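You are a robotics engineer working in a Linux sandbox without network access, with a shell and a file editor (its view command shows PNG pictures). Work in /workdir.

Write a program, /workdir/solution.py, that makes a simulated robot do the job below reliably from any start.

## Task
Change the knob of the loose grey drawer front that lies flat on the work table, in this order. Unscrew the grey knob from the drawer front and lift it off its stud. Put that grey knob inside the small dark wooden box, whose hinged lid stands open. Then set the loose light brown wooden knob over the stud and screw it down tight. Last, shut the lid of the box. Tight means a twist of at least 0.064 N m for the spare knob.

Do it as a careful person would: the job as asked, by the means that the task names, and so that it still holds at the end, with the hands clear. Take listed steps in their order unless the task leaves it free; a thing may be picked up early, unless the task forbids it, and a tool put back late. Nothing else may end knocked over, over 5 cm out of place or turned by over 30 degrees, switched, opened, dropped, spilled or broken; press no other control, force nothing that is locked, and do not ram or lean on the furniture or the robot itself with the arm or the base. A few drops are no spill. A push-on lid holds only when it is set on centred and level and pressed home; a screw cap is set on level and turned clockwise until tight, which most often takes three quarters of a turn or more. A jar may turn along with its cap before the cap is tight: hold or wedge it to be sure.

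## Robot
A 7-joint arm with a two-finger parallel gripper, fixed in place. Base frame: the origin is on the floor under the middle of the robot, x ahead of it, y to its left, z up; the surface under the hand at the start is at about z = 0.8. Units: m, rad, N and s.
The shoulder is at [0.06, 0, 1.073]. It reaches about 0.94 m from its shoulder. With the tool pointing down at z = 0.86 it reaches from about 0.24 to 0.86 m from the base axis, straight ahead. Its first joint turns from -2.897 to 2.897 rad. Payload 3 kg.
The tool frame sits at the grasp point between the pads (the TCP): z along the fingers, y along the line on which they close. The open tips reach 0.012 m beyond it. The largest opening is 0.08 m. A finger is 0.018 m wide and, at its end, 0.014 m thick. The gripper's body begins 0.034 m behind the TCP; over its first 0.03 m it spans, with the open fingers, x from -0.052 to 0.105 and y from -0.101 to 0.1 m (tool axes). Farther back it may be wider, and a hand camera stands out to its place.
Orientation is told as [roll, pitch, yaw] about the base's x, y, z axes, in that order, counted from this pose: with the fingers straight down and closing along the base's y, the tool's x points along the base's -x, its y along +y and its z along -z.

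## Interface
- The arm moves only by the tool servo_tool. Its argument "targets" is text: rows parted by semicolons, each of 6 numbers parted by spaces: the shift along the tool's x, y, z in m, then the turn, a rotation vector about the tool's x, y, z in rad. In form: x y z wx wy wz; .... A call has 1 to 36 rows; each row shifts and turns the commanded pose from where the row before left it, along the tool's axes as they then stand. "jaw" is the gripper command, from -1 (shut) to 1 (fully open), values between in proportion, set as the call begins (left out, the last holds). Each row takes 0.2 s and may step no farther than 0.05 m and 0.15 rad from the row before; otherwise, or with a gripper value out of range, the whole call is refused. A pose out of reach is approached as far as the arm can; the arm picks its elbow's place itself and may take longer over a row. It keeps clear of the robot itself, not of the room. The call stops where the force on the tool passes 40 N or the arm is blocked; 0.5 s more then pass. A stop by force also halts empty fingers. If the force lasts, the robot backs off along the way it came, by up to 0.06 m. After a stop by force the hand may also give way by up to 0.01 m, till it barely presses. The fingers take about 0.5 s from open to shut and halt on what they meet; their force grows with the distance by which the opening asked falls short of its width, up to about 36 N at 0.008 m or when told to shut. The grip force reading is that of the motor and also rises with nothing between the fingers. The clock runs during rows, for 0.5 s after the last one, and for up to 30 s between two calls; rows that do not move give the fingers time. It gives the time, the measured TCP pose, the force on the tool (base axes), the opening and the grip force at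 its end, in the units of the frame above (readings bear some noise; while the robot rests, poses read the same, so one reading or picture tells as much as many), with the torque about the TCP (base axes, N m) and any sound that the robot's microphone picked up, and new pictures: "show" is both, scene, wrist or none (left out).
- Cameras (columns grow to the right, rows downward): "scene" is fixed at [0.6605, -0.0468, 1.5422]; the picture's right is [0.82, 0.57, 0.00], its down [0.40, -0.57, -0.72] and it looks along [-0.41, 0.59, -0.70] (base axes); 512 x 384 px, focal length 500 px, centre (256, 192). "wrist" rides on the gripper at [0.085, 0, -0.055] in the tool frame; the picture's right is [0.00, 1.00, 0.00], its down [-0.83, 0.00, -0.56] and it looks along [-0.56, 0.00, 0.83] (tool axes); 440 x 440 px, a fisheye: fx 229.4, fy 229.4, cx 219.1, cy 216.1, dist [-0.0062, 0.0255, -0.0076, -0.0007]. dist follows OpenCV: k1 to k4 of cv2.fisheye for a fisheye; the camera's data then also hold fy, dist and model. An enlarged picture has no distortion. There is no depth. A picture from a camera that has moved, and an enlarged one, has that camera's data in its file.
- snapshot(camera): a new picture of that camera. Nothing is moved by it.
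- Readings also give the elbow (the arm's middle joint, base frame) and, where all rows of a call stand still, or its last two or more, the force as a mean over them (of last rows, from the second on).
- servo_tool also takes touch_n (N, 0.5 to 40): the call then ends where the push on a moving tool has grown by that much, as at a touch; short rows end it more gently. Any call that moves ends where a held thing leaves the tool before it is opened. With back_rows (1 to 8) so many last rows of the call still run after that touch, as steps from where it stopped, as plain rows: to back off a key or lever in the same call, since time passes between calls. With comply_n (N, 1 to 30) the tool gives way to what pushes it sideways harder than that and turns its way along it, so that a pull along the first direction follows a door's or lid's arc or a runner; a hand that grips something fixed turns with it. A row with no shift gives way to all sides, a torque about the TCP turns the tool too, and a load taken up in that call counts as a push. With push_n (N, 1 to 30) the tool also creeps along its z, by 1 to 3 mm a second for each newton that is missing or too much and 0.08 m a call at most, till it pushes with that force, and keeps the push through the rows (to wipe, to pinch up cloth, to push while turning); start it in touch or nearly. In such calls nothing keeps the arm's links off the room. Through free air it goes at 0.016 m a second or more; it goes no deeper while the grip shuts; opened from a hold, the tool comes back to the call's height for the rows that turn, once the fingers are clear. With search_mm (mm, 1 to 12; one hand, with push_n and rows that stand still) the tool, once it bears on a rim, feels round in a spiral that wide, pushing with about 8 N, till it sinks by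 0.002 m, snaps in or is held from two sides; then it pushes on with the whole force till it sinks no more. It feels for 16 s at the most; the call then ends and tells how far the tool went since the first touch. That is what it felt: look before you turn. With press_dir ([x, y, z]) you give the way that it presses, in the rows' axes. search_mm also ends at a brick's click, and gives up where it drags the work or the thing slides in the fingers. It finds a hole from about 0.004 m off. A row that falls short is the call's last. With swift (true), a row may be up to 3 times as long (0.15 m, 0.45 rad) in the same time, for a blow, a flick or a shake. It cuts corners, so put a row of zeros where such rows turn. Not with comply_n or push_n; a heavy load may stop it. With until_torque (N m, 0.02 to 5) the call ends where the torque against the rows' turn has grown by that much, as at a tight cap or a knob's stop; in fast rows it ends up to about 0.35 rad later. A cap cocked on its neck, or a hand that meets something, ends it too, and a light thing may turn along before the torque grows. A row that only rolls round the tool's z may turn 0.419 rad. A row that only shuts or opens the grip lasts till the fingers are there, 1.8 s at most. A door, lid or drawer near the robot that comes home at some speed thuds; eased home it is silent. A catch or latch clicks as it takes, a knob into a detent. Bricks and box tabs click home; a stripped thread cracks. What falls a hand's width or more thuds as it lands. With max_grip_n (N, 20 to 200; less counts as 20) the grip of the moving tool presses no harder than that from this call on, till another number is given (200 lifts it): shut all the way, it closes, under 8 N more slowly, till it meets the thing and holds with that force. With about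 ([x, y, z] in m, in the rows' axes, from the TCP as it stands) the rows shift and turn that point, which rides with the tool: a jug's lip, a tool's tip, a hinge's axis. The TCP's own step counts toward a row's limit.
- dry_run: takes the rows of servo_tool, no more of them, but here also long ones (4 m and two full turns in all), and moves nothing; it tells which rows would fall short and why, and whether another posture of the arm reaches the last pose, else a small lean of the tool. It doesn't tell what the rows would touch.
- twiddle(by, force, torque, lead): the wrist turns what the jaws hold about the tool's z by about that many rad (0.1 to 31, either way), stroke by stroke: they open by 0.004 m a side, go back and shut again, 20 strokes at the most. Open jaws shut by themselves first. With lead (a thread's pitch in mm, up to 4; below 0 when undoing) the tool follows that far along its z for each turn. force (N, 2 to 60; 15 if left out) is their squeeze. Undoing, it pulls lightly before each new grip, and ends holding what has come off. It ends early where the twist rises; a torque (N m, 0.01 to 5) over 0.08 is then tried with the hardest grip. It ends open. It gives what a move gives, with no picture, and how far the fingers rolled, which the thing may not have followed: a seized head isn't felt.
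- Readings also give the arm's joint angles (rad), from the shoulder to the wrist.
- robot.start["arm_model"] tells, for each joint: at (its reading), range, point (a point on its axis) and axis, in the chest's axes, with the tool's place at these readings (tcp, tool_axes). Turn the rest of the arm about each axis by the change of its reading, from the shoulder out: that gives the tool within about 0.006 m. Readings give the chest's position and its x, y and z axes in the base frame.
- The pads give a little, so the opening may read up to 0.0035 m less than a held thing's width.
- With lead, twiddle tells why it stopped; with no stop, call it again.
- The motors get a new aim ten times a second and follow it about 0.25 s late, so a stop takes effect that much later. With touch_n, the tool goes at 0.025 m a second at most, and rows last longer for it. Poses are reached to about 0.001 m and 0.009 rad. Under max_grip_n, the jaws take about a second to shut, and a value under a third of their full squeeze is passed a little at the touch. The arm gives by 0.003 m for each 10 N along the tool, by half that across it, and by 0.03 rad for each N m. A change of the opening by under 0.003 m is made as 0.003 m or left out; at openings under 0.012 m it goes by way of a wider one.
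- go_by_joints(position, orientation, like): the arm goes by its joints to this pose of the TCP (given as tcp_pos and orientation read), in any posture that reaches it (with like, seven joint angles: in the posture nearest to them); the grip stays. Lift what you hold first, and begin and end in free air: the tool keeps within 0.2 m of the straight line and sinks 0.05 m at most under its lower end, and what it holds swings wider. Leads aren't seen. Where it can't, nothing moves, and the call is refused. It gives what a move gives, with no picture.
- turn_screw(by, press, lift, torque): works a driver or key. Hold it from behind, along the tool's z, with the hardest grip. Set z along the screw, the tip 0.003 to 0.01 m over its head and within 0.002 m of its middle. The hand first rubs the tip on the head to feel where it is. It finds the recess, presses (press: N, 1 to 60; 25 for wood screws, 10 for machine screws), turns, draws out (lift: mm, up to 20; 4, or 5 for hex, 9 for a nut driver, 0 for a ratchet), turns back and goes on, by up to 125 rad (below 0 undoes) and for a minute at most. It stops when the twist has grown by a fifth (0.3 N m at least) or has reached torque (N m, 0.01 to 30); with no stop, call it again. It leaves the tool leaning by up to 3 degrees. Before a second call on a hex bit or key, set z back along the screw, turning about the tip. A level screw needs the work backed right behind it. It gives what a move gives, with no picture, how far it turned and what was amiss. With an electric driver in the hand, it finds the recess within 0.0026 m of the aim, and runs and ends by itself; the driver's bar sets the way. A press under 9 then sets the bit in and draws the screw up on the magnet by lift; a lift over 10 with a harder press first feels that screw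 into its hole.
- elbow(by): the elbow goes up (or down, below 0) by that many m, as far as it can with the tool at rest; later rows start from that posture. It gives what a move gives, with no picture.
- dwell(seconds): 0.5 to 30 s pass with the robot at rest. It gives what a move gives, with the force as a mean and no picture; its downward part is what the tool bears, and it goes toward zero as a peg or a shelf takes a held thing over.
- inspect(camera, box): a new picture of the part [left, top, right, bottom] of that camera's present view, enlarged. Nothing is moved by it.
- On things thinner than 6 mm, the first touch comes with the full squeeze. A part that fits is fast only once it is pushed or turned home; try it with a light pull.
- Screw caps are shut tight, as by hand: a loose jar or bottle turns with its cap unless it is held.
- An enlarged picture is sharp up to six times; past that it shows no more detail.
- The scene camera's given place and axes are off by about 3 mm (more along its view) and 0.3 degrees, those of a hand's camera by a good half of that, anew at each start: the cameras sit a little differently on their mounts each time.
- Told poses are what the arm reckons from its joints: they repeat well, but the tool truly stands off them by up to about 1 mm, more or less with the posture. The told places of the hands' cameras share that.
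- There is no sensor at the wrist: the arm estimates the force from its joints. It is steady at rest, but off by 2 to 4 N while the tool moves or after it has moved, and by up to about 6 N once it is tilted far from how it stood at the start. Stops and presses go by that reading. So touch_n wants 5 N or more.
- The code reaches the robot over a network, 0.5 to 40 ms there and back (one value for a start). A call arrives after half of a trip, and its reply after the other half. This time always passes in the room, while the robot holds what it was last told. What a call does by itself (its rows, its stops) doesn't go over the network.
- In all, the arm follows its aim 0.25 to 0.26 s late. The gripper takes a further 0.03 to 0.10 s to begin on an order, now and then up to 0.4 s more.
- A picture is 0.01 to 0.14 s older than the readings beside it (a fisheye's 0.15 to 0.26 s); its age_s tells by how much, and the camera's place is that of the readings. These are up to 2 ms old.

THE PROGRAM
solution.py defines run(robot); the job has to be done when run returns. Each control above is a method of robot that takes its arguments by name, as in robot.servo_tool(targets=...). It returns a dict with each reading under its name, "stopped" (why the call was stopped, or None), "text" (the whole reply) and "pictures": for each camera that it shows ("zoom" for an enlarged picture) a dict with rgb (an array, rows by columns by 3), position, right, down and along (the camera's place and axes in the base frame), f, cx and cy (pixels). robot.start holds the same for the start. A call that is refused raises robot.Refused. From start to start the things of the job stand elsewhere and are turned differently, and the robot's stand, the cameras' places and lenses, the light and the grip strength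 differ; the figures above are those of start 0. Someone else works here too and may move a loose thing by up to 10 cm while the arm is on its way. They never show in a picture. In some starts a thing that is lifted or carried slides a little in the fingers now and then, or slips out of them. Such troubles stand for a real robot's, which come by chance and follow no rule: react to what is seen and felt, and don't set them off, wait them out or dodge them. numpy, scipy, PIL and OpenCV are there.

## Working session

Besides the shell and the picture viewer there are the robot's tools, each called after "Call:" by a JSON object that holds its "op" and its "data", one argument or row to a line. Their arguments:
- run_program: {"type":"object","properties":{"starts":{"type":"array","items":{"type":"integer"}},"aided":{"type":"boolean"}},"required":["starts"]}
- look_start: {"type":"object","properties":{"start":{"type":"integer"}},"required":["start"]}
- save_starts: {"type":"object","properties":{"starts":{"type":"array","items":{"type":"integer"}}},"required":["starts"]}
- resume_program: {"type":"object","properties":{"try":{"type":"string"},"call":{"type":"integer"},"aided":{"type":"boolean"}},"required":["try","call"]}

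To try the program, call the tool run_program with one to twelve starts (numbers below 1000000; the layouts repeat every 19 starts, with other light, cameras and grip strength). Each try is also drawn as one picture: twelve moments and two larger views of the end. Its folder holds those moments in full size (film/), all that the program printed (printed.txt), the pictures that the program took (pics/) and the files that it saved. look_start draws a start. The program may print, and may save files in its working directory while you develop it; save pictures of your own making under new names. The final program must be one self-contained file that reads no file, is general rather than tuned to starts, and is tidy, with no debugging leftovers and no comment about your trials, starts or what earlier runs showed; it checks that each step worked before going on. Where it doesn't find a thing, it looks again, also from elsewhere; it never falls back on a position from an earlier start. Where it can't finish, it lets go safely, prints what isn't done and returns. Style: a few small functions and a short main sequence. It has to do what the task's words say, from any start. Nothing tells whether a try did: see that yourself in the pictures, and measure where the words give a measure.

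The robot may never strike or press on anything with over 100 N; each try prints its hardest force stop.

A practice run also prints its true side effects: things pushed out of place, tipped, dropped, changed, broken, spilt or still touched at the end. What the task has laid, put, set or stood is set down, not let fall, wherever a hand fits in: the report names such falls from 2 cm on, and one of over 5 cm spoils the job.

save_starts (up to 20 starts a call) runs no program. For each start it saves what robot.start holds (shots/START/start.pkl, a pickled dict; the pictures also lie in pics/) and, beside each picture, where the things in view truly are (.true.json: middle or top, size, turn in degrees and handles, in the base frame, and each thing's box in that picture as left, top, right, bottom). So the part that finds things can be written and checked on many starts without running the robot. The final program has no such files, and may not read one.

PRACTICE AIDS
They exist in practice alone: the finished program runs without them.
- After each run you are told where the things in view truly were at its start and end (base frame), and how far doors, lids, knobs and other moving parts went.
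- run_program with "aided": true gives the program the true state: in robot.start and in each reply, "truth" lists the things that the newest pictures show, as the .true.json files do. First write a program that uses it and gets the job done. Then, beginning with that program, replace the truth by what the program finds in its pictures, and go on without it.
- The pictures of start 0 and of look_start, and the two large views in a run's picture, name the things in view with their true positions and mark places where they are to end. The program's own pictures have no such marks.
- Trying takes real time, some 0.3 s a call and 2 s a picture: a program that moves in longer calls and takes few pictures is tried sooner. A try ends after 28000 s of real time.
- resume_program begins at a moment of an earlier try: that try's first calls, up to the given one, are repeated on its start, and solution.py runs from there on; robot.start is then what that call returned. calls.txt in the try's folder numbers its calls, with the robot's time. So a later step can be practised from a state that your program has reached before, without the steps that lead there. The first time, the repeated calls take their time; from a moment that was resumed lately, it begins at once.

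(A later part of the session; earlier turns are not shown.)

```bash
cd /workdir; ls; wc -l src/*; cat src/a_head.py src/b_see.py
```

```text
dev
old
pics
runs
shots
solution.py
src
start0
summ.py
  137 src/a_head.py
  230 src/b_see.py
   87 src/c_plan.py
  179 src/d_hand.py
  398 src/e_steps.py
   51 src/old_c_plan.txt
 1082 total
"""Swap the knob of a loose drawer front, stow the old knob in a box and shut the box."""
from contextlib import suppress
from itertools import chain, takewhile
from typing import NamedTuple

import cv2
import numpy as np
from numpy.linalg import norm
from scipy import ndimage
from scipy.spatial.transform import Rotation

UP = np.array([0.0, 0.0, 1.0])
STILL = np.zeros(6)
SHOULDER = np.array([0.06, 0.0, 1.073])
TABLE = 0.8
PANEL = TABLE + 0.0275      # top of the drawer front
STUD_TIP = TABLE + 0.0395
RIM = 0.075                 # height of the box without its lid
LID_OPEN = np.radians(100)
STEM = 0.026                # from a knob's foot to the middle of its head
LEAD = 0.0007 / (2 * np.pi)  # of the thread, per radian
PRESS = 0.002               # how far the hand bears down on a knob, to keep the front still


class Mishap(Exception):
    """Something went wrong that another attempt may put right."""


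# Geometry

class Pose(NamedTuple):
    place: np.ndarray
    axes: np.ndarray = np.eye(3)

    def apply(self, points):
        return self.place + np.asarray(points) @ self.axes.T

    def local(self, points):
        return (points - self.place) @ self.axes

    def then(self, other):
        return Pose(self.apply(other.place), self.axes @ other.axes)

    def inverse(self):
        return Pose(-self.place @ self.axes, self.axes.T)

    def nudged(self, step):
        """Shifted by step[:3] and turned by step[3:], both in base axes."""
        return Pose(self.place + step[:3], rotation(step[3:]) @ self.axes)


def rotation(vector):
    return Rotation.from_rotvec(vector).as_matrix()


def unit(vector):
    return vector / norm(vector)


def heading(angle):
    return np.array([np.cos(angle), np.sin(angle), 0.0])


def direction(vector):
    return np.arctan2(vector[1], vector[0])


def tilt_of(axis, other=UP):
    return np.arccos(np.clip(axis @ other, -1, 1))


def at_height(place, height):
    return np.r_[place[:2], height]


def wrap(angle, about=0.0):
    return (angle - about + np.pi) % (2 * np.pi) - np.pi + about


def turned(yaw, tip=0.0):
    """Axes whose z is tipped from the vertical towards the heading yaw."""
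    return rotation(yaw * UP) @ rotation([0, tip, 0])


def lattice(*ticks):
    return np.stack(np.meshgrid(*ticks, indexing='ij'), -1).reshape(-1, len(ticks))


def lathe(*profile):
    """Points on a turned part, from (radius, height) pairs in mm."""
    return np.array([r * heading(a) + h * UP for r, h in profile
                     for a in np.arange(36) * np.pi / 18]) / 1000


# The things. A shape is a list of convex parts. A knob's origin is the middle of its head,
# and the box's x points from its hinge to its front.

class Thing(NamedTuple):
    name: str
    shape: list
    colour: tuple   # weights of lightness, warmth and tint that set it off from its ground
    least: float    # the agreement from which it counts as seen
    stances: list   # the ways it may rest


def on_lid(points, angle):
    """Box coordinates of points given from the hinge of a lid that is open by angle."""
    return Pose(np.array([-0.051, 0, RIM]), turned(0, -angle)).apply(points)


def box_shape(angle):
    return [lattice((-0.049, 0.049), (-0.074, 0.074), (0, RIM - 0.003)),
            on_lid(lattice((0, 0.1), (-0.074, 0.074), (0.001, 0.012)), angle),
            on_lid(lattice((0.1, 0.115), (-0.015, 0.015), (0.005, 0.008)), angle)]


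def all_round(step, stop=360, height=0.0, tip=0.0):
    return [Pose(height * UP, turned(yaw, tip)) for yaw in np.radians(np.arange(0, stop, step))]


KNOB = [part - STEM * UP for part in (
    lathe((11.5, 0), (8.1, 9.5)), lathe((8.1, 9.5), (9, 14.5)),
    lathe((9, 14.5), (17.5, 21.2), (18.2, 26.4), (18, 28.9), (15.2, 32.2), (13.7, 33.3), (5, 35)))]
RESTING = [Pose(STEM * UP), Pose(0.009 * UP, turned(0, np.pi)),
           *all_round(20, height=0.018, tip=1.2), *all_round(20, height=0.018, tip=1.55)]
FRONT = Thing('drawer front', [lattice((-0.142, 0.142), (-0.075, 0.075), (0, 0.018))],
              (0, -5, 0), 0.63, all_round(6, 180))
BOX = Thing('box', box_shape(LID_OPEN), (-1.4, 0, 0), 0.58, all_round(10))
OLD = Thing('grey knob', KNOB, (0, -4, 0), 0.3, RESTING)
OLD_ON_FRONT = OLD._replace(colour=(0, 0, 0), least=0.2)
OLD_IN_BOX = OLD._replace(colour=(2, 0, 0), least=0.5)
NEWCOMER = OLD._replace(colour=(0, 0, 6), least=0.45)
SPARE = Thing('wooden knob', KNOB, (0, 2.9, 0), 0.66, RESTING)
HELD = SPARE._replace(shape=[part + STEM * UP for part in KNOB], least=0.52)
STUD = Thing('stud', [lathe((2, 0))], (4, 0, 0), 0.55, [Pose(np.zeros(3))])


# Seeing

def camera_axes(pic):
    return np.array([pic['right'], pic['down'], pic['along']])


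def project(pic, points):
    seen = (points - pic['position']) @ camera_axes(pic).T
    if pic.get('model') == 'fisheye':
        aside = norm(seen[..., :2], axis=-1) + 1e-12
        angle = np.arctan2(aside, seen[..., 2])
        scale = angle * np.polyval([*pic['dist'][::-1], 1], angle ** 2) / aside
    else:
        scale = 1 / np.maximum(seen[..., 2], 1e-6)
    focal = pic['f'], pic.get('fy', pic['f'])
    return seen[..., :2] * scale[..., None] * focal + (pic['cx'], pic['cy'])


def rays(view, pixels):
    flat = (pixels - (view['cx'], view['cy'])) / view['f']
    return flat @ camera_axes(view)[:2] + view['along']


def sample(image, pixels):
    """The image at rows of pixels, NaN outside it."""
    return cv2.remap(image, pixels.astype(np.float32), None, cv2.INTER_LINEAR,
                     borderMode=cv2.BORDER_CONSTANT, borderValue=(np.nan,) * 4)


def blur(image, sigma):
    return cv2.GaussianBlur(image, (0, 0), sigma)


def tones(pic):
    """Lightness, warmth and tint on a log scale; NaN at a fisheye's rim and on the fingers."""
    mix = np.float32([[1 / 3, 1 / 3, 1 / 3], [1, 0, -1], [0.5, -1, 0.5]])
    image = np.log(pic['rgb'].astype(np.float32) + 8) @ mix.T
    if pic.get('model') == 'fisheye':
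        down, right = (np.indices(image.shape[:2]).T - (pic['cy'], pic['cx'])).T / pic['f']
        image[(np.hypot(down, right) > 1.04) | (down > 0.24)] = np.nan
    return image


def changes(pic, before, spots):
    """The picture with, in place of its tint, how far it differs from an earlier like one."""
    warp = cv2.estimateAffine2D(project(before, spots), project(pic, spots))[0]
    earlier = cv2.warpAffine(before['tones'], warp, pic['tones'].shape[1::-1])
    change = blur(pic['tones'] - earlier, 0.8)
    change = norm((change - np.nanmedian(change, (0, 1))) * np.float32([0.7, 1, 1]), axis=2)
    return dict(pic, tones=np.dstack([pic['tones'][..., :2], change]))


def crop(pic, centre, radius, grain):
    """An undistorted view of all within radius of centre, with pixels no finer than grain."""
    along, distance = unit(centre - pic['position']), norm(centre - pic['position'])
    right = unit(np.cross(pic['down'], along))
    focal = min(distance / grain, 2 * pic['f'])
    half = int(focal * radius / distance)
    view = dict(position=pic['position'], right=right, down=np.cross(along, right), along=along,
                f=focal, cx=half, cy=half)
    pixels = project(pic, pic['position'] + rays(view, np.indices((2 * half + 1,) * 2).T))
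    return dict(view, tones=sample(blur(pic['tones'], max(0.5, 0.5 * pic['f'] / focal)), pixels))


def extent(shape):
    """The middle of a shape and the radius that holds it."""
    points = np.vstack(shape)
    middle = (points.min(0) + points.max(0)) / 2
    return middle, norm(points - middle, axis=1).max()


def edge_field(image):
    """Edge directions as doubled angles, scaled by the squared slope."""
    dy, dx = np.nan_to_num(np.gradient(np.atleast_3d(blur(image, 0.7)), axis=(0, 1)))
    return np.dstack([(dx * dx - dy * dy).sum(2), (2 * dx * dy).sum(2)])


def evidence(view, colour):
    """Per pixel, how well it has the colour and which way an edge runs through it."""
    field = edge_field(view['tones'])
    field /= norm(field, axis=2, keepdims=True) + 0.02 ** 2
    likeness = np.ma.masked_invalid(view['tones'] @ colour)
    likeness = (likeness - np.ma.median(likeness)).filled(0).clip(-0.4, 1)
    return np.dstack([likeness, field]).astype(np.float32)


def template(view, shape, pose):
    """Weights that score evidence as 1 where the shape stands at this pose and as 0 for none."""
    mask = np.zeros(view['tones'].shape[:2], np.uint8)
    for part in shape:
        corners = np.int32(16 * project(view, pose.apply(part)).clip(-1e4, 1e4))
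        cv2.fillConvexPoly(mask, cv2.convexHull(corners), 1, shift=4)
    mask = np.float32(mask)
    band, field = cv2.dilate(mask, np.ones((9, 9))) - mask, edge_field(mask)
    return np.dstack([mask / (mask.sum() + 1) - band / (band.sum() + 1),
                      field / (norm(field, axis=2).sum() + 1e-3)]) / 2


def agreement(pic, thing, pose):
    middle, radius = extent(thing.shape)
    view = crop(pic, pose.apply(middle), 1.4 * radius, radius / 30)
    return float((evidence(view, thing.colour) * template(view, thing.shape, pose)).sum())


def candidates(pic, thing, spot, reach):
    """The best matches of the thing's stances within reach of a spot, as (score, pose)."""
    middle, radius = extent(thing.shape)
    centre = spot + thing.stances[0].apply(middle * UP)
    if np.isnan(sample(pic['tones'], project(pic, centre[None, None]))).any():
        return []
    view = crop(pic, centre, 1.4 * radius + reach, radius / 30)
    seen, matches = evidence(view, thing.colour), []
    margin = int(view['cx'] * reach / (1.4 * radius + reach))
    for stance in thing.stances:
        pose = Pose(stance.place + spot, stance.axes)
        weights = template(view, thing.shape, pose)[margin:-margin, margin:-margin]
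        _, score, _, corner = cv2.minMaxLoc(cv2.matchTemplate(seen, weights, cv2.TM_CCORR))
        start = pose.apply(middle)
        ray = rays(view, project(view, start) + corner - margin)
        end = view['position'] + ray * (start - view['position'])[2] / ray[2]
        matches.append((score, Pose(pose.place + end - start, pose.axes)))
    return best(matches, 3)


def best(matches, count):
    return sorted(matches, key=lambda match: -match[0])[:count]


def outline(view, shape, pose):
    """Points on the shape that form its outline in a view, and the outline's normals."""
    hulls, points, normals = [], [], []
    for part in map(pose.apply, shape):
        pixels = project(view, part)
        ring = cv2.convexHull(pixels.astype(np.float32), returnPoints=False)[:, 0]
        ring = np.r_[ring, ring[0]]
        sides = np.diff(pixels[ring], axis=0)
        run = np.r_[0, norm(sides, axis=1).cumsum()]
        outward = sides[:, ::-1] * (1, -1) / np.diff(run)[:, None]
        hulls.append((outward, (outward * pixels[ring[1:]]).sum(1)))
        stops = np.arange(1, run[-1], 3)
        points.append(np.stack([np.interp(stops, run, axis) for axis in part[ring].T], 1))
        normals.append(outward[np.searchsorted(run, stops) - 1])
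    points, normals = np.vstack(points), np.vstack(normals)
    covering = sum((project(view, points) @ n.T - offsets).max(1) < 0.5 for n, offsets in hulls)
    return points[covering == 1], normals[covering == 1]


def edge_votes(view, shape, pose, steps):
    """A function that rates mixes of the steps by how well they lay the outline on edges."""
    points, normals = outline(view, shape, pose)
    pixels = project(view, points)
    moved = [project(view, pose.nudged(step / 100).apply(pose.local(points))) for step in steps]
    gain = 100 * ((np.array(moved) - pixels) * normals).sum(2)
    reach = int(np.abs(gain).sum(0).max()) + 4
    across = np.arange(-reach, reach + 0.1, 0.5)
    lines = sample(view['tones'], pixels[:, None] + across[:, None] * normals[:, None])
    slopes = np.nan_to_num(lines[:, 4:] - lines[:, :-4]) * np.float32([1, 2, 2])
    strength = norm(cv2.blur(slopes, (1, 3)), axis=2)
    strength /= cv2.dilate(strength, np.ones((1, 17))) + 0.08

    def rate(mixes):
        index = np.rint(2 * (mixes @ gain + reach) - 2).astype(int)
        return strength[np.arange(len(points)), index].mean(1)
    return rate


def refine(pic, shape, pose, steps):
    """Fit the outline to the picture's edges, moving the pose by up to each of the steps."""
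    (middle, radius), rng = extent(shape), np.random.default_rng(0)
    view = crop(pic, pose.apply(middle), 1.2 * radius + np.abs(steps[:, :3]).max(), radius / 90)
    for scale in (1, 0.4, 0.15):
        rate = edge_votes(view, shape, pose, steps * scale)
        mixes = rng.uniform(-1, 1, (3000, len(steps)))
        for _ in range(6):
            mixes = mixes[np.argsort(-rate(mixes))[:30]]
            brood = mixes + mixes.std(0) * rng.normal(0, 0.5, (20, *mixes.shape))
            mixes = np.vstack([mixes, *brood.clip(-1, 1)])
        pose = pose.nudged(scale * mixes[0] @ steps)
    return pose


def fit(pic, thing, poses, steps):
    """The poses at which the thing is seen once they have been refined, the best first."""
    poses = [refine(pic, thing.shape, pose, steps) for pose in poses]
    matches = best([(agreement(pic, thing, pose), pose) for pose in poses], len(poses))
    return [pose for score, pose in matches if score > thing.least]


def sightings(pic, thing, spots, reach=0.065, depth=0.0):
    """The poses at which a picture seems to show the thing near the spots, the best first."""
    rough = best([match for spot in spots for match in candidates(pic, thing, spot, reach)], 12)
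    shift = 0.07 * extent(thing.shape)[1] + 0.0007
    steps = np.vstack([np.diag([shift, shift, 0, 0, 0, 0.12 * (len(thing.stances) > 1)]),
                       np.r_[depth * unit(spots[0] - pic['position']), 0, 0, 0]])
    return fit(pic, thing, [pose for _, pose in rough], steps[steps.any(1)])


def locate(pic, thing, spot, **limits):
    """The pose at which a picture shows the thing near a spot, or None."""
    return next(iter(sightings(pic, thing, [spot], **limits)), None)


def ground(centre, radius, step=0.1):
    """Spots on the table around a place, within the arm's range."""
    ticks = np.arange(-(radius // step), radius // step + 1) * step
    spots = lattice(centre[0] + ticks, centre[1] + ticks, [TABLE])
    return spots[np.abs(norm((spots - SHOULDER)[:, :2], axis=1) - 0.62) < 0.33]


def bare(pic, centre):
    """1 where a picture shows dull ground like the table's, 0 on what is bright or colourful."""
    table = sample(pic['tones'], project(pic, ground(centre, 0.3, 0.01)[None]))[0]
    light, warmth, tint = (blur(pic['tones'], 0.7) - np.nanmedian(table, 0)).transpose(2, 0, 1)
    mask = np.float32((light < 0.6) & (np.abs(warmth + 0.07) < 0.38) & (np.abs(tint) < 0.17))
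    mask = cv2.erode(cv2.dilate(mask, np.ones((3, 3))), np.ones((5, 5)))
    return np.where(np.isnan(light), light, mask)


def clutter(pics, centre):
    """Points above the table through which none of the pictures shows bare ground."""
    ticks = np.arange(-0.45, 0.45, 0.01)
    points = lattice(centre[0] + ticks, centre[1] + ticks, TABLE + np.arange(0.04, 0.3, 0.015))
    points = points.reshape(len(ticks), -1, 3)
    views = [sample(bare(pic, centre), project(pic, points)) for pic in pics]
    taken = (np.nansum(views, 0) < 0.9) & (np.isfinite(views).sum(0) > 1)
    taken &= norm((points - SHOULDER)[..., :2], axis=2) > 0.5
    lumps = ndimage.label(taken.reshape(len(ticks), len(ticks), -1))[0].reshape(taken.shape)
    return points[taken & (np.bincount(lumps.ravel())[lumps] > 60)]
```

```bash
cd /workdir; cat src/c_plan.py src/d_hand.py
```

```text
# Keeping clear. A setting of the hand is x, y, z, its yaw and its tip about x and y.

# Blocks as low corner, high corner and rounding. In tool axes: the gripper's body in two parts,
# the camera's bracket, the flange and the fingers. The wrist has axes of its own.
HAND = [((-0.03, -0.102, -0.105), (0.03, 0.102, -0.034), 0),
        ((-0.03, -0.085, -0.15), (0.03, 0.085, -0.105), 0),
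        ((-0.052, -0.02, -0.1), (0.105, 0.02, -0.036), 0),
        ((0, 0, -0.2), (0, 0, -0.15), 0.046),
        ((-0.01, -0.045, -0.034), (0.01, 0.045, 0.012), 0)]
WRIST = (-0.05, -0.08, 0), (0.04, 0, 0), 0.052
CORNERS = np.vstack([lattice(*zip(low, high)) for low, high, _ in HAND[:3]])
BOX_TOP = np.vstack([lattice(np.linspace(-0.05, 0.05, 11), np.linspace(-0.075, 0.075, 16), [RIM]),
                     on_lid(lattice(np.linspace(0, 0.1, 11), np.linspace(-0.075, 0.075, 16),
                                    (0, 0.012)), LID_OPEN), *BOX.shape[2:]])
FRONT_TOP = lattice(np.linspace(-0.14, 0.14, 15), np.linspace(-0.07, 0.07, 8), [PANEL - TABLE])


def tool_at(setting):
    """The tool's pose: fingers down and camera opposite the yaw's heading, then tipped."""
    return Pose(setting[:3], rotation([*setting[4:], 0]) @ turned(setting[3], np.pi))


def setting_of(tool, near):
    """The setting for a pose of the tool, with the yaw closest to near."""
    tip = np.cross(tool.axes[:, 2], UP) / np.sinc(np.arccos(min(-tool.axes[2, 2], 1)) / np.pi)
    return np.r_[tool.place, wrap(direction(-rotation(-tip) @ tool.axes[:, 0]), near), tip[:2]]


def leaning(place, yaw, lean=0.0):
    """A setting whose fingers lean towards the yaw's heading."""
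    return np.r_[place, yaw, lean * heading(yaw - np.pi / 2)[:2]]


def backed(setting, distance):
    return np.r_[tool_at(setting).apply(-distance * UP), setting[3:]]


def raised(setting, height):
    return backed(setting, max(0, height - setting[2]) / np.cos(norm(setting[4:])))


def easy_yaw(place):
    """The yaw that leaves the last joint in the middle of its range."""
    return direction(place - SHOULDER) + 0.85


def attitudes(place):
    """Settings at a place, each with a small cost for how far it winds up the last joint."""
    return [(0.02 * turn ** 2, leaning(place, easy_yaw(place) + turn, lean))
            for turn, lean in lattice(np.linspace(-2.9, 2.9, 59), np.linspace(-0.7, 0.7, 15))]


def at_box(box, point):
    """A setting at a point in box coordinates, with the hand's back towards the lid."""
    return leaning(box.apply(point), wrap(direction(-box.axes[:, 0]), easy_yaw(box.place)))


def between(*stations, pace=0.035):
    """Settings along straight legs, close enough to each other to be rows."""
    way = []
    for start, goal in zip(stations, stations[1:]):
        count = max(norm((goal - start)[:3]) / pace, norm((goal - start)[3:]) / 0.125)
        way.extend(np.linspace(start, goal, int(count) + 2) if count else [])
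    return way or [stations[-1]]


def wrist(tool):
    along = tool.axes[:, 2]
    flange = tool.place - 0.207 * along
    side = unit(np.cross(along, flange - SHOULDER))
    out = np.cross(side, along)
    return Pose(flange - 0.088 * out, np.array([out, side, along]).T)


def distances(points, low, high, rounding):
    beyond = np.maximum(low - points, points - high)
    return norm(beyond.clip(0), axis=1) + beyond.max(1).clip(None, 0) - rounding


def gap(tool, points, count=1):
    """The mean distance between the hand and so many of the points that are nearest to it."""
    points = points[np.abs(points - tool.apply(-0.1 * UP)).max(1) < 0.25]
    gaps = np.min([distances(wrist(tool).local(points), *WRIST),
                   *(distances(tool.local(points), *block) for block in HAND)], axis=0)
    return np.sort(np.r_[gaps, np.ones(count)])[:count].mean()


# The robot

class Hand:
    def __init__(self, robot):
        self.robot, self.state, self.carrying = robot, robot.start, False

    @property
    def pose(self):
        axes = Rotation.from_euler('xyz', self.state['orientation']).as_matrix() @ turned(0, np.pi)
        return Pose(np.array(self.state['tcp_pos']), axes)

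    @property
    def setting(self):
        bearing = direction(self.pose.place - SHOULDER)
        return setting_of(self.pose, bearing - self.state['joint angles'][6])

    @property
    def holding(self):
        return self.carrying and self.state['gripper_width'] > 0.012

    def run(self, rows, **options):
        """Run rows; True if they ended early at a touch or twist that the options watch for."""
        for first in range(0, len(rows), 36):
            text = ';'.join(' '.join(f'{v:.5f}' for v in row) for row in rows[first:first + 36])
            self.state = self.robot.servo_tool(targets=text, **options)
            if self.state['stopped']:
                if 'asked' in self.state['stopped']:
                    return True
                raise Mishap(self.state['stopped'])
        return False

    def follow(self, way, **options):
        poses = [self.pose, *map(tool_at, way)]
        steps = [a.inverse().then(b) for a, b in zip(poses, poses[1:])]
        return self.run([np.r_[step.place, Rotation.from_matrix(step.axes).as_rotvec()]
                         for step in steps] + [STILL], **options)

    def move(self, goal, pace=0.02):
        self.follow(between(self.setting, goal, pace=pace))

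    def feel(self, goal):
        """Move slowly and stop at a touch; tells how far short of the goal that was."""
        self.follow(between(self.setting, goal, pace=0.004), touch_n=7)
        return norm(goal[:3] - self.pose.place)

    def creep(self, goal):
        if self.feel(goal) > 0.004:
            raise Mishap('the hand met something')

    def rise(self, height, rest=0):
        self.run([np.r_[height / 2 * self.pose.axes[2], 0, 0, 0]] * 2 + [STILL] * rest)

    def roll(self, angle, pace=0.4, **options):
        """Turn clockwise, as seen from above."""
        count = int(abs(angle) / pace) + 1
        return self.run([np.r_[np.zeros(5), angle / count]] * count, **options)

    def open(self, width=0.056):
        self.carrying = False
        self.run([STILL], jaw=width / 0.04 - 1)

    def grip(self, force=20):
        self.run([STILL], jaw=-1, max_grip_n=force)
        if not 0.012 < self.state['gripper_width'] < 0.045:
            raise Mishap('the fingers missed their hold')

    def back_off(self):
        """Let go of all but a knob that is being carried, and draw back."""
        if not self.holding:
            self.open()
        self.move(raised(self.setting, 0.9))

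    def lifts_front(self):
        """Raise the knob bit by bit, and put it back once the drawer front is felt to hang on it."""
        weights = []
        for count in range(1, 5):
            self.rise(0.0075, rest=3)
            weights.append(-self.state['mean force'][2])
            if np.mean(weights) > 2.4 + 1.2 / count:
                self.rise(-0.0075 * count)
                return True
        return False


class Cell:
    """What is known about the table: it finds things and keeps the hand clear of them."""

    def __init__(self, robot):
        self.robot, self.hand = robot, Hand(robot)
        self.known, self.clutter = {}, np.zeros((0, 3))
        self.bias = np.zeros(3)         # of the hand camera's told place, in tool axes
        self.height = PANEL + STEM      # of the head of the knob that is on the stud
        self.survey, self.tried = [], []  # overview pictures; where a knob was sought in vain
        self.lots = np.random.default_rng(0)
        self.held = None                # the pose of a fetched knob, in tool axes
        self.lens, self.mount = robot.start['pictures']['wrist'], self.hand.pose

    def look(self, camera='wrist', box=None):
        reply = self.robot.inspect(camera=camera, box=box) if box else self.robot.snapshot(camera=camera)
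        pic = reply['pictures']['zoom' if box else camera]
        shift = self.hand.pose.axes @ self.bias * (camera == 'wrist')
        return dict(pic, tones=tones(pic), position=np.array(pic['position']) - shift)

    def zoom(self, place, radius):
        place = self.mount.apply(self.hand.pose.local(place))
        half = max(37, self.lens['f'] * radius / norm(place - self.lens['position']))
        middle = project(self.lens, place).clip(half, len(self.lens['rgb']) - half)
        return self.look(box=[int(edge) for edge in (*(middle - half), *(middle + half))])

    def look_from(self, station):
        self.go(station)
        return dict(self.look(), station=station)

    def overviews(self, bearings):
        """Pictures from high above: of the near part of the table, then of its far part."""
        for radius, lean, order in (0.62, 0, 1), (0.77, -0.4, -1):
            for bearing in bearings[::order]:
                place = at_height(SHOULDER + radius * heading(bearing), 1.25)
                yield self.look_from(leaning(place, bearing + np.pi, lean))

    def views(self, centre):
        """Pictures in which to seek a thing, each with the spots at which to seek it."""
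        yield self.look(), ground(centre, 0.21)
        yield self.look('scene'), ground(centre, 0.9)
        for pic in self.overviews(direction(centre - SHOULDER) + np.array([0, -0.4, 0.4])):
            yield pic, ground(centre, 0.6)

    def find(self, thing, views=()):
        """Look where the thing was, then all over the scene, then from other places."""
        for pic, spots in chain(views, self.views(self.known.get(thing.name, self.hand.pose).place)):
            for pose in sightings(pic, thing, spots):
                self.known[thing.name] = pose
                return pose
        raise Mishap(f'the {thing.name} is not to be seen')

    def risk(self, setting):
        """Zero with room to spare, 2 when things get tight and 20 when the hand may touch."""
        tool = tool_at(setting)
        want = [(0.03 - gap(tool, self.clutter, 4)) / 0.02,
                (TABLE + 0.015 - tool.apply(CORNERS)[:, 2].min()) / 0.008,
                (norm(wrist(tool).place - SHOULDER) - 0.706) / 0.008]
        for thing, top, margin in (BOX, BOX_TOP, 0.03), (FRONT, FRONT_TOP, 0.008):
            if thing.name in self.known:
                want.append(2 - 2 * gap(tool, self.known[thing.name].apply(top)) / margin)
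        want = np.maximum(want, 0)
        return (want ** 2 + want ** 4).sum()

    def safest(self, options):
        """Of the options, given as (cost, settings), the settings with the least cost and risk.

        Near ties are drawn by lot, so that a second attempt sees things from another side.
        """
        least, choice = np.inf, None
        options = [(cost + self.lots.uniform(0, 0.025), way) for cost, way in options]
        for cost, way in sorted(options, key=lambda option: option[0]):
            if cost >= least:
                break
            risks = list(takewhile(lambda risk: cost + risk < least, map(self.risk, way)))
            if len(risks) == len(way) and cost + max(risks) + np.mean(risks) < least:
                least, choice = cost + max(risks) + np.mean(risks), way
        return choice

    def go(self, goal):
        """Back off, cross over low, if need be by a detour, and come in along the fingers."""
        start, options = self.hand.setting, []
        across = np.r_[heading(direction(goal - start) + np.pi / 2), 0, 0, 0]
        for height, aside in lattice(np.arange(0.895, 1.15, 0.03), np.linspace(-0.24, 0.24, 7)):
            up, down = raised(start, height), raised(goal, height)
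            out, back = up + aside * across, down + aside * across
            for corner in out, np.r_[out[:3], back[3:]], np.r_[back[:3], out[3:]]:
                way = between(start, up, out, corner, back, down, goal)
                options.append((height + 0.001 * len(way) + 0.2 * abs(aside), way))
        way = self.safest(options)
        if max(map(self.risk, way)) > max(self.risk(start), self.risk(goal)) + 12:
            raise Mishap('there is no safe way')
        self.hand.follow(way)
        self.hand.move(goal)
```

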